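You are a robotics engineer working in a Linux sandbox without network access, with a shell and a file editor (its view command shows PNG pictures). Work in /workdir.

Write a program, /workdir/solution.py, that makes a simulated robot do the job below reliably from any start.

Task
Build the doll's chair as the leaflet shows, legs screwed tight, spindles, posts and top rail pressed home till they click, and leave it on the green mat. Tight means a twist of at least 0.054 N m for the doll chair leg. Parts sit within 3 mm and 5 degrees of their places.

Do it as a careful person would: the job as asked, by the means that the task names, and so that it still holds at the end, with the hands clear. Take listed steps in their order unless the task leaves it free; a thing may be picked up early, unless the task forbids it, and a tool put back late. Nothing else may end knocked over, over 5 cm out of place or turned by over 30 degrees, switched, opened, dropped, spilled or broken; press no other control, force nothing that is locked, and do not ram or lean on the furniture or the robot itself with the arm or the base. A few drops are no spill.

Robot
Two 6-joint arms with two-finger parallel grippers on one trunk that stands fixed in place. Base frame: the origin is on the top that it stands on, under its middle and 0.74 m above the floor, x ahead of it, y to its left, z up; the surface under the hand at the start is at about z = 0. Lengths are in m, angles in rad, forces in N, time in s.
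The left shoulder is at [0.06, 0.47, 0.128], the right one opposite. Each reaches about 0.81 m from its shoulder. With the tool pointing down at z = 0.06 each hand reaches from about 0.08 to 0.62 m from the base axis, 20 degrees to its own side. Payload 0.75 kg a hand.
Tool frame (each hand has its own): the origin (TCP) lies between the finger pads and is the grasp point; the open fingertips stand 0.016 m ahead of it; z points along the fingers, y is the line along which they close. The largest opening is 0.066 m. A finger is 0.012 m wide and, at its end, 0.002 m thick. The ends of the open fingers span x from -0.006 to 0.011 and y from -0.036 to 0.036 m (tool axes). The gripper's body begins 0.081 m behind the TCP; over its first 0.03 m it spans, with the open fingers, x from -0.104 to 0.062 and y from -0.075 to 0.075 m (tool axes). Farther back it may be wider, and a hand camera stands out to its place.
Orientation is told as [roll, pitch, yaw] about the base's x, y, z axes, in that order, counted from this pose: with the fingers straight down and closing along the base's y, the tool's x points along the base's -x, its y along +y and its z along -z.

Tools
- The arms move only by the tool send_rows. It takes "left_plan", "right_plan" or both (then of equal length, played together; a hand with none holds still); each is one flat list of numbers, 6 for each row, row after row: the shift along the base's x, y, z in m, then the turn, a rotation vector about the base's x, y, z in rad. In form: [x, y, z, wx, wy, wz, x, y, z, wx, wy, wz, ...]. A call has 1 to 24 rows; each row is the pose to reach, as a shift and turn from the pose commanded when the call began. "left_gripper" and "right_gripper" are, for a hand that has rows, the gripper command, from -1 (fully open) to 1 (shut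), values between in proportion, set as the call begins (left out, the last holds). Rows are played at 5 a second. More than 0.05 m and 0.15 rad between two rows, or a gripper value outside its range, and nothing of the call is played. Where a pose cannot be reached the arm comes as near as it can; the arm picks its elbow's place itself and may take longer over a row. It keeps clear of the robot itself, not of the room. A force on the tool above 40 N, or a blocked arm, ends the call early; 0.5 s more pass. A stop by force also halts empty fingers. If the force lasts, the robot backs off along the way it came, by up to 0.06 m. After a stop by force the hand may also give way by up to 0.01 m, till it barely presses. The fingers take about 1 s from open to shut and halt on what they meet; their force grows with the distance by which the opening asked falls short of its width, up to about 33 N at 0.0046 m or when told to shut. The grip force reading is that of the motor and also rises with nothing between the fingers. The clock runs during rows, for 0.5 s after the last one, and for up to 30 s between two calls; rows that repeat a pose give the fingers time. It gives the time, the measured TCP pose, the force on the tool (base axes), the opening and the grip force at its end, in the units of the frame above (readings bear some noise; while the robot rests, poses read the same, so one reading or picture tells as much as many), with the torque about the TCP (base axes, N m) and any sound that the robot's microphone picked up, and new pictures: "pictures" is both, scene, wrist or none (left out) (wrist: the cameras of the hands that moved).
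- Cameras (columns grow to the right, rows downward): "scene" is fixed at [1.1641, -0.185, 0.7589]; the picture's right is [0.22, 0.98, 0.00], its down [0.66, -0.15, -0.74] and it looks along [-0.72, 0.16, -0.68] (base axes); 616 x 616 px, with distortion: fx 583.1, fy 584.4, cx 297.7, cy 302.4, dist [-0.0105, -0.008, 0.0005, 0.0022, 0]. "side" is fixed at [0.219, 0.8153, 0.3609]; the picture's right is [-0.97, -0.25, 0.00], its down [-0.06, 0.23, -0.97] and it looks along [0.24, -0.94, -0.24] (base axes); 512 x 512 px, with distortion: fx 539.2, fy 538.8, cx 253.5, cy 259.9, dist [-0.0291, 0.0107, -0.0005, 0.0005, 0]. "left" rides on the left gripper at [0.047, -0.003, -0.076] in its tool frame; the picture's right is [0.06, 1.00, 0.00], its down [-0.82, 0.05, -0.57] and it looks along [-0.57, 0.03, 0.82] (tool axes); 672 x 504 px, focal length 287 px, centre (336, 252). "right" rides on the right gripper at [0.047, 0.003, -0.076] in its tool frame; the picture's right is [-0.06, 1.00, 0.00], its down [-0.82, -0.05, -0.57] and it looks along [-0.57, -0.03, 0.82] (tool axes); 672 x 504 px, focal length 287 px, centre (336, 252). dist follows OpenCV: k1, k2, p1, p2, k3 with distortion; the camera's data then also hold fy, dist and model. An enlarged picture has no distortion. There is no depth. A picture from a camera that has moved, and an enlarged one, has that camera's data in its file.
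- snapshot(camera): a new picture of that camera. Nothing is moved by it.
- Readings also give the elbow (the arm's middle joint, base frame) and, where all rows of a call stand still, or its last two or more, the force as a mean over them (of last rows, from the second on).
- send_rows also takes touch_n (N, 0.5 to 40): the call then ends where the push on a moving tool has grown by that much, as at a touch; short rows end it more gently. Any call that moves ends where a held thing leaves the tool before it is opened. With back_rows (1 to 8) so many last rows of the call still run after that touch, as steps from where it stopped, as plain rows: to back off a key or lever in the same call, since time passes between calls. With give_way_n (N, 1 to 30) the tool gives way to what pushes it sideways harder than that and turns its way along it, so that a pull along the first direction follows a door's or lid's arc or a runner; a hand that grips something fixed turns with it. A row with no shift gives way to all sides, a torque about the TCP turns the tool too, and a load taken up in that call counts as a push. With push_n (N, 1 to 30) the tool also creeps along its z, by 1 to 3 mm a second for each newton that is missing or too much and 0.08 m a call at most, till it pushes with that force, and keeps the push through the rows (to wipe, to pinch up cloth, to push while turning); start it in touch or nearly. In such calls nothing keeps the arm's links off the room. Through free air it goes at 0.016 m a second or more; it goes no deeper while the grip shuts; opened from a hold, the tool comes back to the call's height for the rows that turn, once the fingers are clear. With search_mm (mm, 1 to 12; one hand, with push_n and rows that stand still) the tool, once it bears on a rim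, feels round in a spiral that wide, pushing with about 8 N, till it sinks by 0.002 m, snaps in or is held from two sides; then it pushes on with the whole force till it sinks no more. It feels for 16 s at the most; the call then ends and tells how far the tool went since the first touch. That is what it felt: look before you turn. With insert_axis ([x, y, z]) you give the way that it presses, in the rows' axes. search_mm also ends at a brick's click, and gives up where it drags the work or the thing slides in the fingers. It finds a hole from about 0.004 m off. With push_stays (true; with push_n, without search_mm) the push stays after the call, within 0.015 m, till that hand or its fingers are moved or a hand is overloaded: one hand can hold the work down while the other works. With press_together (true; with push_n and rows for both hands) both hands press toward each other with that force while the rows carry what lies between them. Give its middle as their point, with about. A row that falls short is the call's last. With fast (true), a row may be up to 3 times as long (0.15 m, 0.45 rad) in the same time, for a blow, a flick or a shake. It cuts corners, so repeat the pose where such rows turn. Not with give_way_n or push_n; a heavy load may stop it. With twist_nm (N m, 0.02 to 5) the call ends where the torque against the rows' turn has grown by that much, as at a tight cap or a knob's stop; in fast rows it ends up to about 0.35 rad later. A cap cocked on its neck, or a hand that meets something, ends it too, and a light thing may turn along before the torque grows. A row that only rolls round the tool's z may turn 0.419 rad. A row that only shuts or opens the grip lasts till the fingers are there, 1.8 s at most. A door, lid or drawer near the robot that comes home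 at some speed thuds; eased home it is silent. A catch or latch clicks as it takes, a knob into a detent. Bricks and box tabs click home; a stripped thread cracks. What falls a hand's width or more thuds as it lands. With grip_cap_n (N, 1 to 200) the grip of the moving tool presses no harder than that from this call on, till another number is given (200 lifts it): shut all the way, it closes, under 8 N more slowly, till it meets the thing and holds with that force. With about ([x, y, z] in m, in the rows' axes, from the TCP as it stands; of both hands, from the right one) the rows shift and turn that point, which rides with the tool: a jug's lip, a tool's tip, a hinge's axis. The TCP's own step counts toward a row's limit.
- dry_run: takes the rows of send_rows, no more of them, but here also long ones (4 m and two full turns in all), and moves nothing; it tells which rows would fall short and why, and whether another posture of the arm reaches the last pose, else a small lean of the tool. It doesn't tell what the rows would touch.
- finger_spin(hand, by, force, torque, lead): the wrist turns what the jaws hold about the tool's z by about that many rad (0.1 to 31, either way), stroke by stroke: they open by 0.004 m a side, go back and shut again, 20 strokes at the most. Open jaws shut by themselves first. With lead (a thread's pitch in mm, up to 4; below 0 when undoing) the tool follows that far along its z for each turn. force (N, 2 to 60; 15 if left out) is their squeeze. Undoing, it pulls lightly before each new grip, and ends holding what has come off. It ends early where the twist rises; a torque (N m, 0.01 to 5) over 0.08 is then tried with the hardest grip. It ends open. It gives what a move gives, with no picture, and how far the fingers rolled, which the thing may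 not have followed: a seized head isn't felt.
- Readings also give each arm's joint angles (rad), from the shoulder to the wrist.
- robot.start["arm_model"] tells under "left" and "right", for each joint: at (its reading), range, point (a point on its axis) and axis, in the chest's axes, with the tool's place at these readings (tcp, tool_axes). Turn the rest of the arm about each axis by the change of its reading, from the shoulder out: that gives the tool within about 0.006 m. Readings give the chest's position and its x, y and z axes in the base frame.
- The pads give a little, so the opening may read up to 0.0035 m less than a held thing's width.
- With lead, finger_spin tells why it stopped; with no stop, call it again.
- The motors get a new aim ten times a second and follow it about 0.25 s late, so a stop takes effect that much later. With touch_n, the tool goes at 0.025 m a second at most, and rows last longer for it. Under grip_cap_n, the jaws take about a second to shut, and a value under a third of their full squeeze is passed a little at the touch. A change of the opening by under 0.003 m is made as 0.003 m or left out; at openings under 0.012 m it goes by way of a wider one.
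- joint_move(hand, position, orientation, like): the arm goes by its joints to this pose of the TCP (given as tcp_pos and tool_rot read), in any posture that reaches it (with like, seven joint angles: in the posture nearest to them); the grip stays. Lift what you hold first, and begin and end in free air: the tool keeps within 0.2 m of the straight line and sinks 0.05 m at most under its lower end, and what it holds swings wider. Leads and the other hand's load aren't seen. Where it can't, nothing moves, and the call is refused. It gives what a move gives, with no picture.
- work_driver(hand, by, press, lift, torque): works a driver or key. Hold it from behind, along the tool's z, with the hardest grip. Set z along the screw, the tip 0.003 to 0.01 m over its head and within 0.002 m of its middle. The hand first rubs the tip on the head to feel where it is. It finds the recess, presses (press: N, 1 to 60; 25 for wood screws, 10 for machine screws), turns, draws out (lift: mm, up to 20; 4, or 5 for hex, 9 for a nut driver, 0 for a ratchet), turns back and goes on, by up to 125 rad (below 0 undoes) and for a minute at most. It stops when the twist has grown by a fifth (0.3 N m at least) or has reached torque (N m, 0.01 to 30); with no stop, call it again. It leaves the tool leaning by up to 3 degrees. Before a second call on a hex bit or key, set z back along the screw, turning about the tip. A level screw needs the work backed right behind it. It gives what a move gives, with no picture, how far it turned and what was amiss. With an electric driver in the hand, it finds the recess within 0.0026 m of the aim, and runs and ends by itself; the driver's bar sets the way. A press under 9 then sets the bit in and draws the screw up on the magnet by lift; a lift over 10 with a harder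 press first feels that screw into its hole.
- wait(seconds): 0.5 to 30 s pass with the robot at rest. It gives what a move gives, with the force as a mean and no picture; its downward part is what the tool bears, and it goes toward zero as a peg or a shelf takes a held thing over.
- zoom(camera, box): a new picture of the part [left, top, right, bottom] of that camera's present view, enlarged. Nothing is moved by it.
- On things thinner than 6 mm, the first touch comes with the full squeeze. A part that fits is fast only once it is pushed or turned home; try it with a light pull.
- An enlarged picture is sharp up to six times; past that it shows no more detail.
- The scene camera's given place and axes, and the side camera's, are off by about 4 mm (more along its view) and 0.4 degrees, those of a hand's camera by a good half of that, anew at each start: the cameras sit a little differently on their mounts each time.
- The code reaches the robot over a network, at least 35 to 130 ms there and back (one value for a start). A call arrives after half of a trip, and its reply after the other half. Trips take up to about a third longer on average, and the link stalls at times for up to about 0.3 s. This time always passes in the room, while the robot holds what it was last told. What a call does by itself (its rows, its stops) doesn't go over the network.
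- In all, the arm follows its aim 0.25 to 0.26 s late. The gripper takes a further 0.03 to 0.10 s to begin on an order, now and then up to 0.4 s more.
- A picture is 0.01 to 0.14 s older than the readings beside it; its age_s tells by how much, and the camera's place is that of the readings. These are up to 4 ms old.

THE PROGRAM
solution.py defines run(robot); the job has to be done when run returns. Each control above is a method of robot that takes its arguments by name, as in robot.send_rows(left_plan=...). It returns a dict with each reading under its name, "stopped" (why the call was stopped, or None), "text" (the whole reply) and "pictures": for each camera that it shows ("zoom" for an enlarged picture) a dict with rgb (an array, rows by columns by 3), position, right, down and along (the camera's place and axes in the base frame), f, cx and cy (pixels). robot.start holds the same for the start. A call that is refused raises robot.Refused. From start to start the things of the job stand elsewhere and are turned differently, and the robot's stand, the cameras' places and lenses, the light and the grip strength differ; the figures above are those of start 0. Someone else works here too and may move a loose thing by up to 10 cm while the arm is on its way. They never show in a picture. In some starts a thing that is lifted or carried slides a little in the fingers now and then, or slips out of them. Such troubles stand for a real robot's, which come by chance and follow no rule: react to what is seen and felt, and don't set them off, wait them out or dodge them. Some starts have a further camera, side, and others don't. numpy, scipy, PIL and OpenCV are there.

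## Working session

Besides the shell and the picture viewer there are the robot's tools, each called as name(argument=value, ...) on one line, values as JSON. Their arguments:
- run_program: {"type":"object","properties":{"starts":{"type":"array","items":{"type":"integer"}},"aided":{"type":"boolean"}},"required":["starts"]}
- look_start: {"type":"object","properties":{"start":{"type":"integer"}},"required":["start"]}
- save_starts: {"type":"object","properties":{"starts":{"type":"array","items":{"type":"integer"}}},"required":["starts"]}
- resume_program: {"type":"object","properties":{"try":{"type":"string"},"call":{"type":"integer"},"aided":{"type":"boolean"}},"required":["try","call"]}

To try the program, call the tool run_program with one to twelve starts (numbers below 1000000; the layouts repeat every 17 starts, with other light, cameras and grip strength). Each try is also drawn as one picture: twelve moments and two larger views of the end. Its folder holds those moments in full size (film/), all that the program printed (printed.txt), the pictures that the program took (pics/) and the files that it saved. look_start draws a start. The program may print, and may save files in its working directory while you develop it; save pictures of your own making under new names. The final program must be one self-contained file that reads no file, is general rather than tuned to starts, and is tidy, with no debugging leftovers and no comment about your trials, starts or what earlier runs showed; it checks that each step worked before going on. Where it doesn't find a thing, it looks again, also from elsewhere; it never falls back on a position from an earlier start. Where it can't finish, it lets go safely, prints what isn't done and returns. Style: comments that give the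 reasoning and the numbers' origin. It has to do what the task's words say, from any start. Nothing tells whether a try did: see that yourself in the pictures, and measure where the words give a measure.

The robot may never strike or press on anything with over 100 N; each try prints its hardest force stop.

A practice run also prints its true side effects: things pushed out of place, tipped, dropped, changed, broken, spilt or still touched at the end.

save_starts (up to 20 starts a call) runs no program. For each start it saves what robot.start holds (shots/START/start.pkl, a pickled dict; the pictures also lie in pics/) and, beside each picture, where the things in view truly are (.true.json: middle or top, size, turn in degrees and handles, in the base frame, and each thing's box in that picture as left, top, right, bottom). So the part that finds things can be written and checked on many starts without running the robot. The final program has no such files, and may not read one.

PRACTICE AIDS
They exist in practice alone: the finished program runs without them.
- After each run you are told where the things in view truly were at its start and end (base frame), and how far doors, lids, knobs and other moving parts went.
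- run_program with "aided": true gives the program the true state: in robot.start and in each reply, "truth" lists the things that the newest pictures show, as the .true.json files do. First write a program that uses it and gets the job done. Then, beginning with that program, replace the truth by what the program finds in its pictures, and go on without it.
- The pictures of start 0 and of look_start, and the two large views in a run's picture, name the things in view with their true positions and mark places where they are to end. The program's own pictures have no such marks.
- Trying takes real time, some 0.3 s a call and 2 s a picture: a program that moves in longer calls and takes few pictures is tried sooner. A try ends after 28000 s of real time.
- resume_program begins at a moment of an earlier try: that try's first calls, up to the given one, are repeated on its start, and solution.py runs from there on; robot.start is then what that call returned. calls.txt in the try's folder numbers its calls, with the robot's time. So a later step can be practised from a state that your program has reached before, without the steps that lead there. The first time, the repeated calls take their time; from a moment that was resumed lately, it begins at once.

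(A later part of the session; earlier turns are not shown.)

```bash
cd /workdir; cat src/g_survey.py src/i_cell.py; 
```

```text
# ---------------------------------------------------------------- calibration

def upturned_seat(x, y, yaw):
    return pose([x, y, MAT_TOP + SEAT_SIZE[2] / 2], rot(EZ * yaw) @ FLIPPED)


def flat_place(T):
    return np.array([T[0, 3], T[1, 3], heading(T[:3, 0])])


def pair_up(expected, found, slip, tolerance):
    """Index pairs of expected and found points that agree after one common shift up to slip."""
    best = (0.0, np.zeros(0, int), np.zeros(0, int))
    for shift in (found[None] - expected[:, None]).reshape(-1, 3):
        gaps = np.linalg.norm((expected + shift)[:, None] - found, axis=2)
        near = np.flatnonzero(gaps.min(1) < tolerance)
        score = len(near) - gaps.min(1)[near].mean() / tolerance / 2 - norm(shift) / slip / 2
        if norm(shift) < slip and score > best[0]:
            best = (score, near, gaps.argmin(1)[near])
    return best[1:]


class Survey:
    """Fits the errors of both arms and all cameras to sightings of the seat's brass inserts."""

    def __init__(self, owners):
        self.owners, self.sightings, self.places = owners, [], []

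    def add(self, picture, points, pixels):
        """Points of the seat frame were seen at these pixels, with the seat at its latest place."""
        where = apply(upturned_seat(*self.places[-1]), points)
        # A pose reading errs by 0.15 mm and 0.5 mrad, for all points of a picture alike.
        noise = 0.15 ** 2 * np.eye(pixels.size)
        if picture.stance is not None:
            for step in np.diag([0.00015] * 3 + [0.0005] * 3):
                change = (picture.placed(stepped(picture.T, step)).project(where) - picture.project(where)).ravel()
                noise += np.outer(change, change)
        whiten = np.linalg.inv(np.linalg.cholesky(noise))
        self.sightings.append((picture, points, pixels, whiten, len(self.places) - 1))

    def misses(self):
        seats = [upturned_seat(*place) for place in self.places]
        return [whiten @ (p.placed(p.owner.camera(p.stance)).project(apply(seats[k], points)) - pixels).ravel()
                for p, points, pixels, whiten, k in self.sightings]

    def forget(self, first):
        """Drop the sightings from that one on, and what was learnt from them."""
        del self.sightings[first:]
        for owner in self.owners:
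            owner.correct(np.zeros(len(owner.SPREAD)))
        if self.sightings:
            self.solve(20)

    def solve(self, rounds):
        """Corrects the arms and cameras, and gives the seat's latest pose."""
        cuts = np.cumsum([len(owner.SPREAD) for owner in self.owners])

        def residuals(x):
            *errors, places = np.split(x, cuts)
            for owner, part in zip(self.owners, errors):
                owner.correct(part * owner.SPREAD)
            self.places = list(places.reshape(-1, 3) * 0.01)
            miss = np.concatenate(self.misses())
            return np.r_[miss / (1 + (miss / 3) ** 2) ** 0.25, x[:cuts[-1]]]

        x = np.concatenate([owner.errors / owner.SPREAD for owner in self.owners] + [np.ravel(self.places) / 0.01])
        residuals(least_squares(residuals, x, max_nfev=rounds, x_scale=100.0).x)
        return upturned_seat(*self.places[-1])


# ---------------------------------------------------------------- the work cell

PARKED = np.array([0, -0.3, 1.7, 0, 1.2, 0])  # high above the table
WORKSPACE = np.array([0.42, -0.08, 0]), 0.48  # middle and radius of what the hands can reach together
FIXTURES = [lambda p: p[..., 2], capsule((0, 0, 0), (0, 0, 1.1), 0.045)]  # the table and the trunk


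class Cell:
    """The arms, the cameras and what is known about the things on the table."""

    def __init__(self, robot):
        self.robot, self.parts = robot, []
        self.arms = self.left, self.right = Arm(self, "left"), Arm(self, "right")
        self.scene = FixedCamera(robot.start, "scene")
        self.draw = np.random.default_rng(1)
        self.seat, self.mat, self.leaflet = Seat(upturned_seat(0, 0, 0)), Mat(pose()), Leaflet(pose())
        self.clicks = 0

    def call(self, name, **arguments):
        try:
            reply = getattr(self.robot, name)(**arguments)
        except self.robot.Refused as refusal:
            raise Trouble(f"{name} was refused: {refusal}") from refusal
        for arm in self.arms:
            arm.read(reply)
        self.clicks += any(sound in str(reply.get("heard")) for sound in ("snap", "click"))
        return reply

    def other(self, arm):
        return self.left if arm is self.right else self.right

    def things(self, arm, but=()):
        """What the arm must keep off, apart from the other arm."""
        unknown = [] if self.leaflet in self.parts else [block(pose([0.55, 0, 0]), [0.76, 1.2, 0.54])]
        return FIXTURES + unknown + [part.obstacle() for part in self.parts
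                                     if not (part.rides_with(arm) or part in but or part.lost)]

    def obstacles(self, arm):
        return self.things(arm) + [balls(self.other(arm).balls())]

    def load(self, arm):
        return next((part for part in self.parts if part.parent is arm), None)

    def floor(self, point):
        """Height of the mat, a tray's floor or its rack under a point, else of the table."""
        places = [(part, apply(inv(part.T), point) * [1, 1, 0]) for part in self.parts if isinstance(part, (Mat, Tray))]
        return max([RACK_TOP if isinstance(part, Tray) and type(part).rack(at) < 0 else part.floor
                    for part, at in places if np.all(np.abs(at[:2]) < part.half)], default=0.0)

    def blockers(self, but=()):
        """Balls of all that may hide the parts named from a camera."""
        arms = [arm.bare(arm.q) for arm in self.arms]
        return np.vstack(arms + [part.balls() for part in self.parts if part not in but and not part.lost])

    def look(self, owner, points=None, margin=0.01):
        """A new picture, enlarged on the points if there are any."""
        if points is None:
            return Picture(self.call("snapshot", camera=owner.name)["pictures"][owner.name], owner)
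        view, points = owner.lens.placed(owner.camera()), np.reshape(points, (-1, 3))
        pixels = view.project(points)
        low, high = np.clip([pixels.min(0), pixels.max(0)], 0, view.size)
        share = np.max((high - low + 2 * margin / abs(view.pixel(points.mean(0)))) / view.size)
        span = view.size * np.clip(share, 1 / 6, 0.95)  # sharp up to six times
        corner = np.clip((low + high - span) / 2, 0, view.size - span)
        box = [int(round(v)) for v in (*corner, *(corner + span))]
        return Picture(self.call("zoom", camera=owner.name, box=box)["pictures"]["zoom"], owner)

    def travel(self, arm, q, margin=0.03, **options):
        if q is None:
            raise Trouble(f"the {arm.name} arm cannot reach that far")
        arm.follow(arm.spaced(arm.route(arm.q, q, self.obstacles(arm), margin)), **options)

    def park(self, arm):
        """Raise an arm, turned as far outward as it takes to clear the scene camera's view."""
        table = WORKSPACE[0] + np.vstack([ring(radius, 0.05) for radius in (0.1, 0.2, 0.3)])
        postures = [np.r_[np.sign(arm.shoulder[1]) * angle, PARKED[1:]] for angle in np.arange(0, 1.7, 0.4)]
        self.travel(arm, max(postures, key=lambda q: in_sight(self.scene.lens.eye, table, arm.bare(q)).mean() - 0.02 * abs(q[0])))

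    def viewpoints(self, arm, points, ranges, dips, count, obstacles):
        """Random free postures whose camera has the points in its picture, clear of its own fingers,
        from a range of distances and of angles below the level."""
        middle, hand, found = points.mean(0), arm.hand_balls, []
        fingers = finger_balls(arm.opening) + [0, 0, 0, 0.003]
        for _ in range(60 * count):
            axes = tool_axes(heading(middle - arm.shoulder) + self.draw.uniform(-1.2, 1.2),
                             self.draw.uniform(max(1.1 - dips[1], 0), 1.7 - dips[0]), self.draw.uniform(-3, 3))
            sight = axes @ unit([self.draw.uniform(-0.6, -0.15), self.draw.uniform(-0.25, 0.25), 1])
            T = pose(middle - sight * self.draw.uniform(*ranges) - axes @ arm.mount[:3, 3], axes)
            q = arm.posture(T) if dips[0] < np.arcsin(-sight[2]) < dips[1] else None
            if q is None or q[4] < 0.35 or abs(q[3]) > 1.6:
                continue
            view = arm.lens.placed(T @ arm.mount)
            if (view.inside(view.project(points), 20).all() and in_sight(arm.mount[:3, 3], apply(inv(T), points), fingers).all()
                    and arm.clearance(q, obstacles, hand) > 0.04):
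                found.append(q)
                if len(found) == count:
                    break
        return found

    def insight(self, eye, targets, hands):
        """What a camera at the eye can tell of the level place of some parts (each with its points), as
        information matrices. It tells nothing along its line of sight or of what is hidden, and little of
        what has something dark close behind it."""
        found = []
        for part, points in targets.items():
            others = np.vstack([hands] + [other.balls() for other in self.parts if not (other.rides_with(part) or other.lost)])
            seen = 0.3 * in_sight(eye, points, others) + 0.7 * in_sight(eye, points + 0.1 * unit(points - eye), others)
            across = unit(np.cross(points.mean(0) - eye, EZ))[:2]
            found.append(seen.mean() * np.outer(across, across))
        return np.array(found)

    def watch(self, arm, targets, stance, known=0.0, busy=()):
        """Bring the arm's camera to where it adds most to what the scene camera tells of some parts, and
        to what is known anyway. The other arm will be in a stance, and needs more room for the balls busy.
        Gives what the camera adds."""
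        worker, points = self.other(arm), np.vstack(list(targets.values()))
        hands, busy = worker.bare(stance), np.vstack([worker.balls(stance), *busy])

        def cost(q):
            eye = arm.camera(q)[:3, 3]
            fixed = 0.7 * self.insight(self.scene.camera()[:3, 3], targets, np.vstack([hands, arm.bare(q)]))
            doubt = np.trace(np.linalg.inv(0.02 * np.eye(2) + known + fixed + self.insight(eye, targets, hands)), axis1=1, axis2=2)
            return np.sqrt(doubt).mean() + norm(points.mean(0) - eye) + 0.04 * norm(q - arm.q)

        choice = self.viewpoints(arm, points, (0.2, 0.38), (0.2, 0.9), 60, self.obstacles(arm) + [balls(busy)])
        if not choice:
            raise Trouble(f"the {arm.name} camera finds no view")
        self.travel(arm, min(choice, key=cost))
        return self.insight(arm.camera()[:3, 3], targets, hands)

    def shape_of(self, parts):
        """The solids of some parts in the first one's frame. The tip of a fitted rod is left out, and so is
        a tray: its pale rim hardly shows on the table, but its rods do."""
        return [(apply(inv(parts[0].T) @ part.T, corners), tone) for part in parts if not isinstance(part, Tray)
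                for corners, tone in part.shape[:2 if isinstance(part, Rod) and part.parent is self.seat else None]]

    def fit(self, parts, T, free, pictures):
        """The pose near T of the first of the parts, with the others riding on it, and its quality."""
        alike = []
        if len(parts) == 1 and isinstance(parts[0], Rod):
            free = free - np.outer(np.r_[0, 0, 0, T[:3, 2]], T[:3, 2] @ free[3:])  # a turn about its axis does not show
            alike = [part for part in self.parts if isinstance(part, Rod) and part is not parts[0] and not part.lost]
        for picture in pictures:
            # A rod behind would lend this one its edges. Drawn toward the eye, it hides that stretch.
            eye = np.r_[picture.eye, 0]
            picture.blockers = np.vstack([self.blockers(parts)] + [eye + 0.3 * (part.balls() + [0, 0, 0, 0.001] - eye) for part in alike])
        shape = self.shape_of(parts)
        found = fit_shape(shape, T, free, pictures)
        others = [fit_shape(shape, found[0] @ slide, free, pictures) for slide in parts[0].slides]
        return max([found] + others, key=lambda fit: fit[2] + 0.03 * (fit is found))[:2]

    @property
    def work(self):
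        """The seat and all that has been fitted to it."""
        return [self.seat] + [part for part in self.parts if part.parent is self.seat]

    def look_at_work(self):
        """Pictures of the work from the scene camera and from the hands that have it in view."""
        corners = np.vstack([part.corners() for part in self.work])
        arms = [arm for arm in self.arms if arm.lens.inside(arm.lens.placed(arm.camera()).project(corners)).mean() > 0.5]
        pictures = [self.look(owner, corners, 0.03) for owner in [self.scene] + arms]
        self.keep("work", pictures, self.work)
        return pictures

    def place_work(self, pictures, about=None):
        """Find the work's place on the table anew by its outline, and finer by its open holes. It may
        have swung round a point."""
        seat, best = self.seat, (0.0,)
        for spread, swing in [(0.003, 0), (0.008, 0)] + [(0.008, a) for a in (0.2, -0.2, 0.4, -0.4, 0.6, 0.8)]:
            T = turned(seat.T, EZ * swing, seat.T[:3, 3] if about is None else about)
            T, quality = self.fit(self.work, T, sliding(T, spread, 10 * spread), pictures)
            best = max(best, (quality.mean(), T), key=lambda b: b[0])
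            if best[0] > 0.5:
                break
        self.note("work", mm(difference(best[-1], seat.T)), round(best[0], 2), swing)
        if best[0] < 0.38:
            return False
        T = best[1]
        if abs(T[2, 2]) < 0.9:
            seat.T = T
            return True
        marks, radius = (HOLES, HOLE_RADIUS) if T[2, 2] > 0 else (INSERTS, INSERT_RADIUS)
        marks, slopes, misses = apply(T, marks), [np.eye(3) * [0.2, 0.2, 0.02]], [np.zeros(3)]
        for picture in pictures:
            weight = 1 / np.hypot(1, picture.pixel(marks[0]) / 0.0004)
            for disc in find_discs(picture, pose(marks.mean(0)), 0.1, radius):
                mark = min(marks, key=lambda m: norm(m - disc))
                if norm(mark - disc) < 0.003:
                    slopes.append(weight * np.c_[np.eye(2), np.cross(EZ, mark - T[:3, 3])[:2]])
                    misses.append(weight * (disc - mark)[:2])
        x, y, yaw = np.linalg.lstsq(np.vstack(slopes), np.concatenate(misses), rcond=None)[0]
        self.note("discs", len(slopes) - 1, mm([x, y, yaw]))
        seat.T = stepped(T, np.array([x, y, 0, 0, 0, yaw]))
        return True

    def place_held(self, arm, part, pictures, spread=1.0):
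        """Find how a part sits in the fingers: it can slide along the pads and swing about their normal."""
        x, y, z = arm.T[:3, :3].T * spread
        T, quality = self.fit([part], part.T, freedoms(part.T, [x * 0.003, y * 0.001 / spread, z * 0.003],
                                              [x * 0.015, y * 0.06, z * 0.015], arm.T[:3, 3]), pictures)
        self.note("held", mm(difference(T, part.T)), quality.round(2))
        if np.sum(quality > 0.3) < 2:
            return False
        part.T = T
        return True
```

```bash
cd /workdir; cat src/i_find.py src/j_work.py
```

```text
# ---------------------------------------------------------------- finding things

class Finder(Cell):
    """Finds the kit, calibrates the arms on it and keeps track of what has moved."""

    def glimpses(self, middle, reach):
        """Pictures of a patch of the table: the scene camera's, then the hands' of what has been seen least."""
        spots = middle + np.vstack([ring(reach * share, 0.03, int(40 * share)) for share in (0.15, 0.35, 0.55, 0.75, 0.95)])
        blockers = np.vstack([part.balls() for part in self.parts if not part.lost] + [np.zeros((0, 4))])
        rim = middle + ring(reach + 0.05, 0, 8)
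        picture = self.look(self.scene, np.vstack([rim, rim + EZ * 0.1]) if reach < 0.4 else None)
        yield picture
        wanted = 0.3 ** picture.shows(spots, self.blockers())
        for arm in 3 * [arm for arm in self.arms[::-1] if self.load(arm) is None]:
            def covered(q):
                view = arm.lens.placed(arm.camera(q))
                return view.shows(spots, np.vstack([blockers, arm.bare(q)])) & (view.pixel(spots) < 0.0022)

            arm.grip(0.066)
            aims = self.draw.choice(spots, 10, p=wanted / wanted.sum())
            views = [q for aim in aims for q in self.viewpoints(arm, aim[None], (0.3, 0.5), (0.7, 1.6), 2, self.obstacles(arm))]
            if views:
                self.travel(arm, max(views, key=lambda q: wanted @ covered(q)))
                wanted *= 0.3 ** covered(arm.q)
                yield self.look(arm)
                self.park(arm)

    def corners_at(self, parts, T):
        return apply(T, np.vstack([corners for corners, _ in self.shape_of(parts)]))

    def share_in_view(self, parts, T, picture):
        return picture.shows(self.corners_at(parts, T), self.blockers(parts)).mean()

    def match(self, parts, T, picture, spread):
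        """Whether an enlarged picture shows a part, with those that ride on it, about at T. If it does,
        that is its place from now on."""
        first, picture = parts[0], picture.tinted(parts[0].tint)
        T, quality = self.fit(parts, T, sliding(T, spread, 0.03), [picture])
        if quality[0] < 0.55 and isinstance(first, Piece) and first.parent is None:  # an end may lie on a rim
            tipped = self.fit(parts, T, freedoms(T, np.diag([spread, spread, 0.003]), np.eye(3) * 0.12), [picture])
            T, quality = tipped if tipped[1][0] > max(quality[0] + 0.1, 0.5) else (T, quality)
        self.note("match", first.name, picture.owner.name, mm(difference(T, first.T)), quality.round(2))
        if quality[0] > first.clear:
            first.T, first.lost = T, False
        return quality[0] > first.clear

    def sightings(self, parts, middle, reach, step, rests):
        """Enlarged pictures that show a part, with those that ride on it, in one of some resting poses within
        reach of a point. Places are tried a step apart."""
        first, middle = parts[0], middle * [1, 1, 0]
        for picture in self.glimpses(middle, reach):
            picture, fits = picture.tinted(first.tint), []
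            picture.blockers = self.blockers(parts + [self.leaflet])
            for T in search(picture, self.shape_of(parts), rests, middle, reach, step):
                ray, rise = picture.eye - T[:3, 3], 0 if isinstance(first, (Mat, Tray, Leaflet)) else self.floor(T[:3, 3])
                T = shifted(T, ray * rise / ray[2])
                if self.share_in_view(parts, T, picture) > 0.55:
                    fits.append(self.fit(parts, T, sliding(T, step, 0.06), [picture]))
            for T, _ in sorted(fits, key=lambda fit: -fit[1][0])[:3]:
                self.note("seek", first.name, picture.owner.name, mm(flat_place(T)), _.round(2))
                close = self.look(picture.owner, self.corners_at(parts, T), 0.03)
                if self.match(parts, T, close, 0.006):
                    self.keep("seek", [picture], parts)
                    yield close

    def seek(self, parts, middle, reach, step):
        """Find a part that lies as it was laid out."""
        if next(self.sightings(parts, middle, reach, step, [parts[0].rest]), None) is None:
            raise Trouble(f"the {parts[0].name} is not to be seen")
        self.parts += [part for part in parts if part not in self.parts]

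    def cross_check(self, part, first):
        """Whether a second camera bears out a stray piece that a first picture shows. One alone cannot tell
        it from a dark streak, nor whether it lies on something or farther off."""
        points, ray = part.balls()[:, :3], unit(part.T[:3, 3] - first.eye)
        pictures, blockers = [first], self.blockers([part])
        for arm in sorted(self.arms, key=lambda arm: norm(points[0] - arm.shoulder)):
            def worth(q):
                eye = arm.camera(q)[:3, 3]
                sight = unit(points.mean(0) - eye)
                facing = abs(sight @ part.T[:3, 2]) * (1 if isinstance(part, Rail) else -1)
                return 2 * in_sight(eye, points, blockers).mean() - abs(sight @ ray) + facing

            views = self.viewpoints(arm, points, (0.2, 0.4), (0.5, 1.6), 30, self.obstacles(arm))
            if views and arm is not first.owner and self.load(arm) is None:
                self.travel(arm, max(views, key=worth))
                pictures.append(self.look(arm, points, 0.04))
                self.park(arm)
                break
        if first.owner is not self.scene:
            pictures.append(self.look(self.scene, points, 0.04))
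        starts = [shifted(T, ray * depth) for T in (part.T, part.T @ part.reversal) for depth in (0, 0.015, -0.015, -0.035)]
        T, quality = max((self.fit([part], T, freedoms(T, np.eye(3) * 0.006, np.eye(3) * 0.08), pictures) for T in starts),
                         key=lambda fit: fit[1].sum())
        self.note("cross", mm(difference(T, part.T)), quality.round(2), self.true(part))
        part.T, part.lost = T, np.sum(quality > 0.5) < 2
        if isinstance(part, Rail) and not self.holes_below(part, pictures):
            part.T = T @ part.reversal
        self.keep("cross", pictures, [part])
        return not part.lost

    def holes_below(self, rail, pictures):
        """Whether the rail's holes are on the side that is taken for its underside; its outline does not tell."""
        picture = max(pictures, key=lambda picture: abs(unit(apply(inv(rail.T), picture.eye))[2]))
        side = np.sign(apply(inv(rail.T), picture.eye)[2])
        face = rail.T @ pose(EZ * side * Rail.height / 2)
        discs = apply(inv(face), find_discs(picture, face, 0.09, 0.005))
        holes = sum(np.linalg.norm(HOLES[:, :2] - HOLES[3, :2] - disc[:2], axis=1).min() < 0.008 for disc in discs)
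        self.note("holes", side, holes)
        return (holes > 2) == (side < 0)

    def confirm(self, parts, picture=None, spread=0.008):
        """Whether a part, with those that ride on it, is still about where it was, as far as the scene
        camera can tell. Corrects its place."""
        T = parts[0].T
        picture = picture or self.look(self.scene, self.corners_at(parts, T), 0.03)
        return self.share_in_view(parts, T, picture) < 0.3 or self.match(parts, T, picture, spread)

    def locate(self, parts):
        """Find a part where it was, else as far around as it may have been moved or have bounced, else
        anywhere. What has been carried may lie on any side."""
        first, rests = parts[0], [parts[0].rest]
        if not first.lost and self.confirm(parts):
            return
        if first is self.seat or isinstance(first, Rail):
            body = np.vstack([part.balls(inv(first.T) @ part.T) for part in parts])
            rests = resting(self.corners_at(parts, pose()), np.average(body[:, :3], axis=0, weights=body[:, 3] ** 3))
        piece = first.lost = isinstance(first, Piece)
        for middle, reach in ((first.corners().mean(0), 0.3 if piece else 0.15), WORKSPACE):
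            for picture in self.sightings(parts, middle, reach, 0.008, rests):
                if not piece or self.cross_check(first, picture):
                    return
        raise Trouble(f"the {first.name} is not to be seen")

    def find_kit(self):
        self.parts = []
        self.seek([self.leaflet], *WORKSPACE, 0.016)
        self.seek([self.mat], *WORKSPACE, 0.012)
        self.seek([self.seat], self.mat.T[:3, 3], 0.15, 0.008)
        self.tray = LegTray(pose())
        for tray in (self.tray, UprightTray(pose())):
            rods = [kind(pose(place)) for kind, place in tray.slots]
            for rod in rods:
                rod.attach(tray)
            self.seek([tray] + rods, *WORKSPACE, 0.012)
        rail, rack = Rail(pose()), np.mean([place for _, place in LegTray.slots], axis=0)
        self.seek([rail], apply(self.tray.T, rack), 0.3, 0.008)
        # The legs look the same both ways round; the tray's free half is where the rail lies.
        if apply(inv(self.tray.T), rail.T[:3, 3])[1] < rack[1]:
            self.tray.T = turned(self.tray.T, EZ * np.pi, apply(self.tray.T, rack))
            self.seek([rail], rail.T[:3, 3], 0.04, 0.006)
        rail.attach(self.tray)

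    def check_tray(self, tray):
        """See that what should be on a tray is there, and find what has gone."""
        picture = self.look(self.scene, np.vstack([tray.corners(), tray.corners() + EZ * 0.12]), 0.02)
        contents = [part for part in self.parts if part.parent is tray]
        rods = [part for part in contents if isinstance(part, Rod)]
        if len(rods) > 2:
            self.match([tray] + rods, tray.T, picture, 0.008)
        for part in contents:
            if not self.confirm([part], picture, 0.003):
                part.attach(None)
                self.locate([part])

    def take_stock(self):
        """Look at all that is not in a hand or part of the work."""
        for part in sorted(self.parts, key=lambda part: part.lost):
            if isinstance(part, Tray):
                self.check_tray(part)
            elif part.parent is None and part is not self.seat:
                self.locate([part])

    def sight_inserts(self, owner, margin):
        """A close picture of the seat's inserts, which of them it shows, and where they seem to be."""
        inserts = apply(self.seat.T, INSERTS)
        picture = self.look(owner, inserts, margin)
        found = find_discs(picture, pose(inserts.mean(0)), 0.14, INSERT_RADIUS)
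        mine, theirs = pair_up(inserts, found, 0.045, 0.015)
        return picture, INSERTS[mine], picture.project(found[theirs])

    def calibrate(self, arm, survey, count=10):
        """Look at the inserts from postures that differ as much as they can. Tells whether that worked
        and the seat lay still meanwhile."""
        self.locate([self.seat])
        fixed, marks, pixels = self.sight_inserts(self.scene, 0.03)
        choice = self.viewpoints(arm, apply(self.seat.T, INSERTS), (0.2, 0.36), (0.55, 1.6), 80, self.obstacles(arm))
        if len(marks) < 3 or not choice:
            return False
        survey.places.append(flat_place(self.seat.T))
        survey.add(fixed, marks, pixels)
        chosen = [min(choice, key=lambda q: abs(q[5]) + abs(q[3]))]
        while len(chosen) < count:
            chosen.append(max(choice, key=lambda q: min(norm((q - c) * [3, 3, 2, 1.5, 1.5, 0.5]) for c in chosen)))
        seen = 0
        for q in sorted(chosen, key=lambda q: q[5]):
            self.travel(arm, q, 0.04)
            sighting = self.sight_inserts(arm, 0.025 if seen else 0.05)
            if len(sighting[1]) >= 3:
                seen += 1
                survey.add(*sighting)
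                if seen in (1, 3):
                    self.seat.T = survey.solve(6)
        self.park(arm)
        self.seat.T = survey.solve(20)
        fixed, marks, pixels = self.sight_inserts(self.scene, 0.03)
        marks = apply(self.seat.T, marks)
        self.note("calibrated", arm.name, seen, [round(float(np.sqrt(np.mean(m ** 2))), 1) for m in survey.misses()])
        return seen > count / 2 and len(marks) >= 3 and np.abs(fixed.at_height(pixels, marks[0, 2]) - marks).max() < 0.001

    def calibrate_arms(self):
        survey = Survey([*self.arms, self.scene])
        for arm in self.arms:
            for _ in range(3):
                sound = len(survey.sightings)
                if self.calibrate(arm, survey):
                    break
                survey.forget(sound)
            else:
                raise Trouble(f"the {arm.name} camera does not see the seat's inserts")


# ---------------------------------------------------------------- moving the work

LEG_GRIP = 0.106  # above the stud's tip
STOOL_HEIGHT = SEAT_SIZE[2] + Leg.length - Leg.shank
WIDE_BACK = pose([0, 0, -0.07])
Move = collections.namedtuple("Move", "rating arm grip part path")  # the grip is a tool pose in the seat's frame


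class Mover(Hands):
    """Carries the seat with all that is fitted to it. It is lifted: sliding it round takes more twist
    than a grip on a leg can give."""

    def leg_grips(self):
        """The fingers close along the line to the seat's middle, so that its weight bears on the pads and
        not on their friction."""
        return [(leg.local @ spin(heading(inv(leg.local)[:3, 3]) + angle) @ rod_grip(LEG_GRIP, tilt), leg, 1 - abs(tilt))
                for tilt in (0, 0.3, -0.3) for leg in self.work if isinstance(leg, Leg) for angle in (np.pi / 2, -np.pi / 2)]

    def edge_grips(self):
        """The fingers lie 45 mm deep on the seat's faces, half way between two legs."""
        grips, seat = [], block(np.eye(4), SEAT_SIZE)
        for side, slant, face in itertools.product(range(4), np.radians(np.arange(-40, 41, 10)), (EZ, -EZ)):
            out = level(side * np.pi / 2 + slant)
            grip = pose(level(side * np.pi / 2) * SEAT_SIZE / 2 - 0.03 * out, np.c_[np.cross(out, face), face, -out])
            if np.min(seat(apply(grip, PALM[:, :3])) - PALM[:, 3]) > 0.005:
                grips.append((grip, self.seat, 1 - 0.2 * abs(slant)))
        return grips

    def hops(self, goal, around):
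        """Paths of the seat, 25 mm clear of the mat, to over a goal, each with a rating of its room."""
        start, back = self.seat.T, inv(self.seat.T)
        load = np.vstack([part.balls(back @ part.T) for part in self.work])
        step = difference(goal, start)
        for whole_turn in (0, 2 * np.pi)[:1 + (norm(step[3:]) > 2.5)]:
            path, room = [], 1.0
            for share in np.linspace(0, 1, 13):
                T = stepped(start, share * (step - whole_turn * np.r_[0, 0, 0, unit(step[3:])]))
                path.append(shifted(T, EZ * max(MAT_TOP + 0.025 - np.min(apply(T, load[:, :3])[:, 2] - load[:, 3]), 0)))
                room = min(room, *((distance(apply(path[-1], load[:, :3])) - load[:, 3]).min() / 0.02 for distance in around))
            yield path + [goal], room

    def plan_move(self, arms, grips, goals, least=0.0):
        """The best way to bring the seat to one of the goals (poses with their merit), or None."""
        best, hops = None, {}
        for arm in arms:
            around = self.things(arm, self.work)
            for grip, part, firm in grips:
                G, opening = self.seat.T @ grip, part.width + 0.028
                first = arm.rate([G @ WIDE_BACK, G], self.things(arm, [part]), opening)
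                for index, (goal, worth) in sorted(enumerate(goals), key=lambda g: -g[1][1]):
                    merit = firm * worth
                    if first * merit <= least:
                        break
                    ends = min(first, arm.rate([goal @ grip, goal @ grip @ WIDE_BACK], around, opening))
                    if ends * merit <= least:
                        continue
                    hops[index] = hops.get(index) or list(self.hops(goal, around))
                    for path, room in hops[index]:
                        rating = merit * min(ends, room, arm.rate([G] + [T @ grip for T in path], around, part.width))
                        if rating > least:
                            least, best = rating, Move(rating, arm, grip, part, path)
        return best

    def stand_by(self, move):
        """Bring the other arm to watch while one makes a move."""
        back = inv(self.seat.T)
        work = [part.balls(T @ back @ part.T) for part in self.work for T in move.path]
        postures = [move.arm.posture(T @ move.grip) for T in [self.seat.T] + move.path]
        self.watch(self.other(move.arm), {self.seat: apply(move.path[-1], INSERTS)}, postures[-1],
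                   busy=work + [move.arm.balls(q) for q in postures])

    def place_aloft(self):
        """Find how the work hangs in the hand that holds it."""
        seat, pictures = self.seat, self.look_at_work()
        for spread in (1, 3):
            T, quality = self.fit(self.work, seat.T, spread * freedoms(seat.T, np.eye(3) * 0.005, np.eye(3) * 0.04), pictures)
            self.note("aloft", mm(difference(T, seat.T)), quality.round(2))
            if quality.mean() > 0.42:
                seat.T = T
                self.keep("aloft", pictures, self.work)
                return
        raise Trouble("the work does not hang as it should")

    def take_work(self, move):
        arm, seat = move.arm, self.seat
        self.approach(arm, seat.T @ move.grip @ WIDE_BACK, move.part.width + 0.028)
        if seat.parent is not None:
            self.place_aloft()
        elif not self.place_work(self.look_at_work()):
            raise Trouble("the seat is not where it was")
        arm.glide(seat.T @ move.grip, 0.008)
        arm.settle(seat.T @ move.grip, tolerance=0.001, tries=4)
        arm.take(move.part, 200)
        self.note("taken", arm.opening, mm(difference(arm.T, seat.T @ move.grip)))
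        seat.attach(arm)

    def leave_work(self, move):
        move.arm.bias = move.arm.unloaded  # what it has learnt since is the sag under the load
        move.arm.relax()
        self.release(move.arm, 0.028, WIDE_BACK)

    def carry_work(self, move):
        arm, grip = move.arm, inv(self.seat.local)
        arm.glide(move.path[0] @ grip, 0.004)
        arm.glide([T @ grip for T in move.path[1:-1]], 0.012)
        self.note("carried", arm.opening, mm(difference(arm.T, move.path[-2] @ grip)), mm(self.seat.T[:3, 3]), self.true(self.seat))
        if not arm.holds():
            raise Trouble("the work slipped out of the fingers")

    def set_down(self, move):
        arm, seat = move.arm, self.seat
        self.place_aloft()
        arm.glide(shifted(move.path[-1] @ inv(seat.local), -EZ * 0.002), 0.003, free=False)
        seat.parent, seat.local = None, move.path[-1]
        self.leave_work(move)
        if not self.place_work(self.look_at_work(), arm.T[:3, 3]):
            raise Trouble("the seat is not where it should be")

    def move_work(self, arms, grips, goals):
        move = self.plan_move(arms, grips, goals)
        if move is None:
            raise Trouble("no way to move the work")
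        self.stand_by(move)
        self.take_work(move)
        self.carry_work(move)
        self.set_down(move)
```

```bash
cd /workdir; cat src/j_skills.py
```

```text
# ---------------------------------------------------------------- handling

BACK = pose([0, 0, -0.05])  # a grip is approached and left along the fingers
HOVER = 0.035
FLANK = np.array([0.0115, 0, 0.002])  # on the lower side of the shut fingers, which is level at a tilt of 1.3


def spin(angle):
    return pose(axes=rot(EZ * angle))


def rod_grip(height, tilt, depth=0.0):
    """Tool pose in a rod's frame; the rod passes at that height, depth ahead of the TCP."""
    axes = tool_axes(0, tilt)
    return pose(EZ * height - axes[:, 2] * depth, axes)


def shallow_grips(kind, height, tilts):
    """Grips with the fingertips' lowest corner level with the side of a rod, to take it when it lies."""
    return [(rod_grip(height, tilt, FINGERTIP - (0.9 * kind.girth - 0.007 * abs(np.cos(tilt))) / np.sin(tilt)) @ spin(roll),
             0.62 - 0.2 * abs(tilt - 1.6)) for tilt in tilts for roll in (0, np.pi)]


def rail_grip(angle, tilt, roll):
    """Tool pose in the rail's frame, leaning along it. The part of the fingers that lies on the rail has
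    its middle at that angle of the arc."""
    return pose(on_arc(angle) + level(-angle) * 0.012 * tilt ** 3 + EZ * 0.013, tool_axes(-angle, tilt, roll))


def any_grips(part):
    """Grips, each with its merit, that only have to hold a piece for the other hand. The best leave a rod's
    top or the rail's middle free."""
    if isinstance(part, Rod):
        return [(grip, merit * (1 - 3 * height)) for height in (0.03, 0.062, 0.098)
                for grip, merit in shallow_grips(part, height, (0.8, 1.2, 1.57, 1.95, 2.35))]
    grips = []
    for angle, tilt, roll in itertools.product((-0.4, -0.2, 0, 0.2, 0.4), (-0.7, -0.35, 0, 0.35, 0.7), (0, np.pi)):
        top = rail_grip(angle, tilt, roll)
        sides = [pose(on_arc(angle) - 0.009 * way, np.c_[np.cross(EZ, way), EZ, way]) @ spin(roll)
                 for way in (level(tilt - angle + np.pi / 2), level(tilt - angle - np.pi / 2))]
        grips += [(grip, 0.5 + 0.3 * abs(angle) - 0.2 * abs(tilt)) for grip in [top, part.reversal @ top] + sides]
    return grips


def rise(part, T, G, opening):
    """How far the table, under a part at T, keeps the hand above the tool pose G (below 0: the room left)."""
    body = part.balls(T)
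    return np.min(body[:, 2] - body[:, 3]) - apply(G, finger_skin(opening))[:, 2].min()


class Hands(Finder):
    """Skills that need one arm to work and the other to watch or hold."""

    def best_spin(self, arm, part, T, grip, obstacles, play):
        """Rating and tool pose of the best way to have a grip on a part at T, with that play of the fingers."""
        best, opening = (-9.0, None), part.across(grip) + play
        for angle in part.spins:
            G = T @ spin(angle) @ grip
            lift = max(rise(part, T, G, opening) + 0.006, 0)
            if lift < 0.024:
                rating = arm.rate([G @ BACK, shifted(G, EZ * lift), shifted(G, EZ * HOVER)], obstacles, opening)
                best = max(best, (rating * (1 - lift / 0.03), G), key=lambda b: b[0])
        return best

    def plan_grip(self, arm, parts, goal, grips):
        """Rating, part and tool pose of the best way to take one of some like parts so that it can be put
        at the goal. Grips are tool poses in the part's frame, each with its merit."""
        best = (0.0, None, None)
        for grip, merit in sorted(grips, key=lambda g: -g[1]):
            if merit <= best[0]:
                break
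            place, _ = self.best_spin(arm, parts[0], goal, grip, self.things(arm, parts[:1]), 0.004)
            for part in parts:
                if place * merit > best[0]:
                    pick, G = self.best_spin(arm, part, part.T, grip, self.things(arm, [part]), 0.02)
                    best = max(best, (min(pick, place) * merit, part, G), key=lambda b: b[0])
        return best

    def approach(self, arm, T, opening, margin=0.02):
        """Bring the empty hand to a pose, with its fingers that far open."""
        self.put_aside(arm)
        self.travel(arm, arm.posture(T), margin, **arm.jaws(opening))

    def pick(self, arm, part, G, force):
        """Take a part in the tool pose G, after a last look from close by."""
        grip, tip = inv(part.T) @ G, 0.005 if isinstance(part.parent, Tray) else 0.03
        self.approach(arm, G @ BACK, part.across(grip) + 0.02, 0.03)
        pictures = [self.look(owner, part.corners(), 0.025) for owner in (arm, self.scene)]
        free = freedoms(part.T, np.diag([0.006, 0.006, 0.001 + 0.08 * tip]), np.diag([tip, tip, 0.05]))
        T, quality = self.fit([part], part.T, free, pictures)
        self.note("pick", part.name, mm(difference(T, part.T)), quality.round(2))
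        self.keep("pick", pictures, [part], T)
        if quality.mean() < 0.42:
            part.lost = part.parent is None
            raise Trouble(f"the {part.name} is not where it was")
        moved, part.T, q = difference(T, part.T), T, arm.inverse(T @ grip, arm.q)
        if q is None or norm(moved[:3]) > 0.018 or norm(moved[3:]) > 0.2 or arm.clearance(q, self.things(arm, [part]), PALM) < 0:
            raise Trouble(f"the {part.name} needs another grip")
        self.seize(arm, part, T @ grip, force)
        arm.glide(shifted(arm.T, EZ * HOVER), 0.006)

    def seize(self, arm, part, G, force):
        lift = max(rise(part, part.T, G, arm.opening) + 0.004, 0) * (part.parent not in self.arms)
        arm.glide(shifted(G, EZ * lift), 0.008)
        arm.settle(shifted(G, EZ * lift), tolerance=0.001, tries=4)
        if lift > 0:
            arm.glide(shifted(G, -EZ * 0.001), 0.002, free=False)
        self.note("seize", mm(lift), mm(difference(arm.T, G)), arm.force)
        arm.take(part, force, lift > 0)
        self.note("seized", mm(difference(arm.T, G)), arm.opening)
        part.attach(arm)

    def plan_meeting(self, part, grips):
        """The posture in which a hand best holds a part out to the other, and that one's grip, out of some
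        with their merit."""
        giver, taker, best = part.parent, self.other(part.parent), (0.0, None, None)
        for _ in range(6000):
            grip, merit = grips[self.draw.integers(len(grips))]
            grip, place = spin(self.draw.choice(part.spins)) @ grip, self.draw.uniform((0.25, -0.2, 0.18), (0.5, 0.2, 0.36))
            G = pose(place, tool_axes(heading(place - taker.shoulder) + self.draw.uniform(-1, 1),
                                      self.draw.uniform(0, 1.8), self.draw.uniform(-3, 3)))
            held = G @ inv(grip) @ inv(part.local)
            q = giver.posture(held) if merit > best[0] else None
            if q is not None and giver.clearance(q, self.things(giver), giver.hand_balls) > 0.02:
                around = self.things(taker, [part]) + [balls(giver.bare(q))]
                rating = min(taker.rate([G @ BACK, G], around, part.across(grip) + 0.02),
                             giver.rate([held, held @ BACK], self.things(giver), giver.opening))
                best = max(best, (merit * rating, q, grip), key=lambda b: b[0])
        self.note("meeting", giver.name, round(best[0], 2), best[2] is not None and mm(best[2][:3, 3]))
        if best[1] is None:
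            raise Trouble(f"no way to pass the {part.name} to the other hand")
        return best[1:]

    def hand_over(self, part, grips, force):
        giver, taker = part.parent, self.other(part.parent)
        self.put_aside(taker)
        self.park(taker)
        q, grip = self.plan_meeting(part, grips)
        self.travel(giver, q)
        giver.settle(giver.forward(q), tolerance=0.002, tries=2)
        giver.relax()
        self.approach(taker, part.T @ grip @ BACK, part.across(grip) + 0.02)
        self.check_held(giver, part, [self.look(owner, part.corners(), 0.02) for owner in (self.scene, *self.arms)])
        taker.glide(part.T @ grip @ BACK)
        self.seize(taker, part, part.T @ grip, force)
        giver.relax()
        self.release(giver, 0.02)
        self.park(giver)

    def carried_to(self, arm, part, T):
        """The tool pose that puts a held part at T with the least turn."""
        now = part.T
        turn = between(now[:3, 2], T[:3, 2]) if isinstance(part, Rod) else difference(T, now)[3:]
        return shifted(turned(arm.T, turn, now[:3, 3]), T[:3, 3] - now[:3, 3])

    def bring(self, arm, part, T):
        """The posture that holds a part just above a pose."""
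        rating, G = self.best_spin(arm, part, T, inv(part.local), self.things(arm), 0.004)
        if rating <= 0:
            raise Trouble(f"no room for the hand with the {part.name}")
        return arm.posture(shifted(G, EZ * HOVER))

    def offer(self, arm, part, mouth):
        """Hold a part over its place (mouth: its pose in the seat's frame as it first touches) and
        measure both with the scene camera and the other hand's."""
        T = self.seat.T @ mouth
        q = self.bring(arm, part, T)
        points = np.vstack([T[:3, 3], part.balls(shifted(T, EZ * HOVER))[:, :3]])
        across = arm.forward(q)[:2, 1]  # along this line the pads fix it
        self.watch(self.other(arm), {part: points}, q, 2 * np.outer(across, across))
        self.travel(arm, q)
        arm.settle(arm.forward(q), tolerance=0.002, tries=2)
        self.inspect(arm, part)

    def lay(self, arm, part, T):
        """Put a held part down."""
        self.travel(arm, self.bring(arm, part, T), 0.02)
        self.place_held(arm, part, [self.look(owner, part.corners()) for owner in (self.scene, arm)])
        G = self.carried_to(arm, part, T)
        G = shifted(G, EZ * max(rise(part, T, G, arm.opening), 0))
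        arm.glide(shifted(G, EZ * 0.008))
        arm.settle(shifted(G, EZ * 0.005), tolerance=0.002, tries=2)
        arm.glide(shifted(G, -EZ * 0.002), 0.002, free=False)
        part.parent, part.local = None, T
        self.release(arm, 0.02)
        self.park(arm)
        self.locate([part])

    def put_aside(self, arm):
        """Lay down what a hand holds, if anything."""
        part, best = self.load(arm), (0.0, None)
        if part is None:
            return
        for T in itertools.islice(self.free_places(arm, part), 200):
            best = max(best, (self.best_spin(arm, part, T, inv(part.local), self.things(arm), 0.02)[0], T), key=lambda b: b[0])
            if best[0] > 0.7:
                break
        if best[1] is None:
            raise Trouble(f"no place to lay the {part.name} down")
        self.lay(arm, part, best[1])

    def inspect(self, arm, part):
        both = np.vstack([part.corners(), self.seat.corners()])
        pictures = [self.look(owner, both) for owner in (self.scene, self.other(arm))]
        if not self.place_work(pictures):
            raise Trouble("the seat is not where it was")
        self.check_held(arm, part, pictures + [self.look(arm, part.corners())])

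    def check_held(self, arm, part, pictures):
        found = any(self.place_held(arm, part, pictures, spread) for spread in (1, 4))
        self.keep("inspect", pictures, [part] + self.work)
        if not found:
            raise Trouble(f"the {part.name} is not in the fingers")

    def enter(self, arm, rod, mouth, depth):
        """Lower a held rod until its tip has sunk that far into its hole."""
        for _ in range(3):
            T = self.seat.T @ mouth
            G, tip = self.carried_to(arm, rod, T), rod.local[:3, 3]
            arm.glide(shifted(G, EZ * 0.008))
            arm.settle(shifted(G, EZ * 0.008), tip, 0.001, 3)
            arm.settle(shifted(G, EZ * 0.003), tip)
            self.note("above", mm(rod.T[:3, 3] - T[:3, 3]))
            arm.glide(shifted(G, -EZ * (depth + 0.003)), 0.002, free=False)
            if T[2, 3] - rod.T[2, 3] < depth - 0.001:
                self.push(arm, shifted(G, -EZ * depth), rod.T[:3, 3], 9)
            sunk = T[2, 3] - rod.T[2, 3]
            self.note("enter", mm(sunk), mm(rod.T[:3, 3] - T[:3, 3]))
            if sunk > depth - 0.002:
                self.inspect(arm, rod)
                off = apply(inv(self.seat.T @ mouth), rod.T[:3, 3])
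                self.note("entered", mm(off))
                if norm(off[:2] / rod.doubt) < 1 and off[2] < 0.0024 - depth:
                    return
            arm.glide(shifted(G, EZ * 0.02))
            self.inspect(arm, rod)
        raise Trouble(f"the {rod.name} does not go into its hole")

    def release(self, arm, play, back=BACK):
        """Open the fingers by some play and draw them off."""
        arm.grip(arm.opening + play)
        arm.glide(arm.T @ back, 0.007)

    def plan_hold(self, arm, spots, busy):
        """Rating, spot and tool pose of the best way to press on the seat with the fingertips, at one of
        some spots with their merit, keeping clear of the balls busy."""
        obstacles, best = self.things(arm, [self.seat]) + [balls(busy)], (0.0, None, None)
        for spot, merit in sorted(spots, key=lambda s: -s[1]):
            for aside in (0, 0.3, -0.3, 0.6, -0.6, 0.9, -0.9):
                for tilt, roll in itertools.product((0.4, 0.6, 0.8, 1.0), (0, np.pi)):
                    worth = merit * (1 - 0.1 * abs(aside))
                    axes = tool_axes(heading(spot - arm.shoulder) + aside, tilt, roll)
                    G = pose(spot - axes @ [-0.006 if roll else 0.008, 0, FINGERTIP], axes)  # the tip's lowest corner
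                    if worth > best[0]:
                        best = max(best, (worth * arm.rate([shifted(G, EZ * 0.03), G], obstacles, 0.014), spot, G), key=lambda b: b[0])
        return best

    def hold_down(self, arm, spots, busy, force):
        _, spot, G = self.plan_hold(arm, spots, busy)
        if G is None:
            raise Trouble("no room to hold the seat")
        self.note("hold", round(_, 2), mm(spot))
        self.approach(arm, shifted(G, EZ * 0.03), 0.014)
        arm.glide(shifted(G, EZ * 0.008))
        arm.settle(shifted(G, EZ * 0.004), tolerance=0.002, tries=3)
        arm.glide(G, 0.002, free=False)
        arm.command([arm.aim + share * arm.lean(spot, -EZ * force) for share in (0.3, 0.6, 1)])
        self.note("held down", mm(difference(arm.T, G)[:3]))
        if arm.T[2, 3] < G[2, 3] - 0.005:
            raise Trouble("the fingertips missed the seat")

    def let_up(self, arm):
        arm.glide(shifted(arm.T, EZ * 0.03), 0.008)

    def push(self, arm, G, point, most):
        """Push down on a point with a force that grows up to the most, or till something clicks, and keep
        the hand from drifting aside from G."""
        q, trim, clicks = arm.inverse(G, arm.q), np.zeros(6), self.clicks
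        rest = q - arm.lag(q, arm.way)
        for force in np.arange(3, most + 1, 3):
            arm.command([rest + trim + arm.lean(point, -EZ * force)])
            miss = difference(G, arm.T)
            self.note("push", force, mm(miss), arm.force)
            # At a reading of 40 N the robot would stop by itself and lose its aim.
            if self.clicks > clicks or miss[2] > 0.012 or norm(arm.force) > 33:
                break
            trim += 0.6 * np.linalg.solve(arm.jacobian(arm.q, arm.T[:3, 3]), miss * [1, 1, 0, 1, 1, 1])
        arm.command([rest + share * (arm.aim - rest) for share in (0.66, 0.33, 0)])
        arm.relax()

    def press_top(self, arm, part, top):
        """Press on a point of a part with the flank of the shut fingers; a grip slides on it at 22 N. Tells
        whether it clicked."""
        obstacles, options = self.things(arm, [part]), []
        for tilt, angle in itertools.product((1.2, 1.3), ROUND):
            axes = tool_axes(heading(arm.T[:3, 2]) + angle, tilt)
            G = pose(top - axes @ FLANK, axes)
            rating = min(arm.rate([shifted(G, EZ * 0.02), G], obstacles, 0.0), 0.5) * (1 - 0.2 * abs(wrap(angle)))
            options.append((rating, G))
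        rating, G = max(options, key=lambda option: option[0])
        if rating <= 0:
            raise Trouble(f"no room to press the {part.name}")
        self.approach(arm, shifted(G, EZ * 0.015), 0, 0.01)
        arm.settle(shifted(G, EZ * 0.004), FLANK, 0.001, 4)
        arm.glide(G, 0.002, free=False)
        clicks = self.clicks
        self.push(arm, G, top, 48)
        self.note("pressed", round(rating, 2), self.clicks - clicks, self.true(part))
        arm.glide(shifted(G, EZ * 0.02))
        return self.clicks > clicks

    def loose(self, kind, arm):
        """Parts of a kind that are not fitted yet, the nearest to the arm first."""
        found = [part for part in self.parts if isinstance(part, kind) and part.parent is not self.seat]
        return sorted(found, key=lambda part: norm(part.T[:3, 3] - arm.shoulder))

    def free_places(self, arm, part):
        """Random poses in which a part can lie on a tray or on the table, among the other things and in
        the scene camera's sight."""
        trays = [tray for tray in self.parts if isinstance(tray, Tray)]
        known = np.vstack([thing.corners() for thing in trays + [self.mat, self.leaflet]])
        hull, things = cv2.convexHull(np.float32(known[:, :2])), self.things(arm, [part])
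        work, view = np.vstack([fitted.balls() for fitted in self.work]), self.scene.lens
        for _ in range(6000):
            T = pose(arm.shoulder * [1, 1, 0] + self.draw.uniform(0.3, 0.6) * level(self.draw.uniform(-1.5, 1.5)))
            T = shifted(T @ spin(self.draw.uniform(0, 2 * np.pi)) @ part.rest, EZ * self.floor(T[:3, 3]))
            points = part.balls(T)[:, :3] + ring(0.01, 0.005, 5)[:, None]  # raised, and with room to spare
            if (all(cv2.pointPolygonTest(hull, point[:2].tolist(), False) > 0 for point in points[0, [0, -1]])
                    and min(thing.obstacle()(points).min() for thing in (self.mat, self.leaflet)) > 0.04
                    and min((distance(points) - part.beads[:, 3]).min() for distance in things) > 0.003
                    and view.shows(points[0], work).all()):
                yield T

    def usable(self, arm, part, goal, grips):
        """Those of some grips with which the arm can put a part at the goal."""
        return [grip for grip in grips if self.best_spin(arm, part, goal, grip[0], self.things(arm, [part]), 0.004)[0] > 0.1]

    def restage(self, arm, part, goal, grips, force):
        """Lay a part down anew, so that it can be taken in a grip that suits its goal. Tells whether it did."""
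        now, best, ahead = part.T, (0.2, None, None), self.usable(arm, part, goal, grips)
        for count, T in enumerate(itertools.islice(self.free_places(arm, part), 300)):
            part.T = T
            second = self.plan_grip(arm, [part], goal, ahead)[0]
            part.T = now
            if second > best[0]:
                first, _, G = self.plan_grip(arm, [part], T, grips)
                best = max(best, (min(first, second), T, G), key=lambda b: b[0])
            if best[0] > 0.7 - count / 400:
                break
        self.note("restage", round(best[0], 2), best[1] is not None and mm(flat_place(best[1])))
        if best[1] is not None:
            self.pick(arm, part, best[2], force)
            self.lay(arm, part, best[1])
        return best[1] is not None

    def take_up(self, arm, kind, goal, grips, force):
        """Pick up a part of a kind: in a grip that suits its goal if there is one, else with either hand in any."""
        for tray in {part.parent for part in self.loose(kind, arm)} - {None}:
            self.check_tray(tray)
        parts = self.loose(kind, arm)
        rating, part, G = self.plan_grip(arm, parts, goal, grips)
        if rating < 0.15 and kind is Rail and parts[0].T[2, 2] > 0.9 and self.restage(arm, parts[0], goal, grips, force):
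            rating, part, G = self.plan_grip(arm, parts, goal, grips)
        best = (rating, arm, part, G)
        for hand, part in itertools.product(self.arms, parts if rating < 0.1 else ()):
            for grip, merit in any_grips(part):
                rating, G = self.best_spin(hand, part, part.T, grip, self.things(hand, [part]), 0.02)
                best = max(best, (rating * merit, hand, part, G), key=lambda b: b[0])
        rating, hand, part, G = best
        self.note("fetch", kind.name, hand.name, round(rating, 2))
        if rating <= 0:
            raise Trouble(f"no grip on the {kind.name}")
        if hand is not arm:
            self.park(arm)
        self.pick(hand, part, G, force)
        return part

    def fetch(self, arm, kind, goal, grips, force):
        """Get a part of a kind into the arm's fingers, in a grip with which it can be put at the goal."""
        held = [part for part in self.loose(kind, arm) if part.parent in self.arms]
        part = held[0] if held else self.take_up(arm, kind, goal, grips, force)
        for _ in range(5):
            if part.parent is arm and self.suits(arm, part, goal, grips):
                return part
            others = [(grip, 0.4 * merit) for grip, merit in any_grips(part)]
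            self.hand_over(part, others if part.parent is arm else others + 5 * self.usable(arm, part, goal, grips), force)
        raise Trouble(f"no good grip on the {kind.name}")

    def suits(self, arm, part, goal, grips):
        """Whether a part is held much as in one of some grips, and so that it can be put at the goal."""
        grip = inv(part.local)
        alike = any(abs(grip[2, 3] - good[2, 3]) < 0.018 and abs(grip[2, 2] - good[2, 2]) < 0.3 for good, _ in grips)
        return alike and self.best_spin(arm, part, goal, grip, self.things(arm), 0.004)[0] > 0
```

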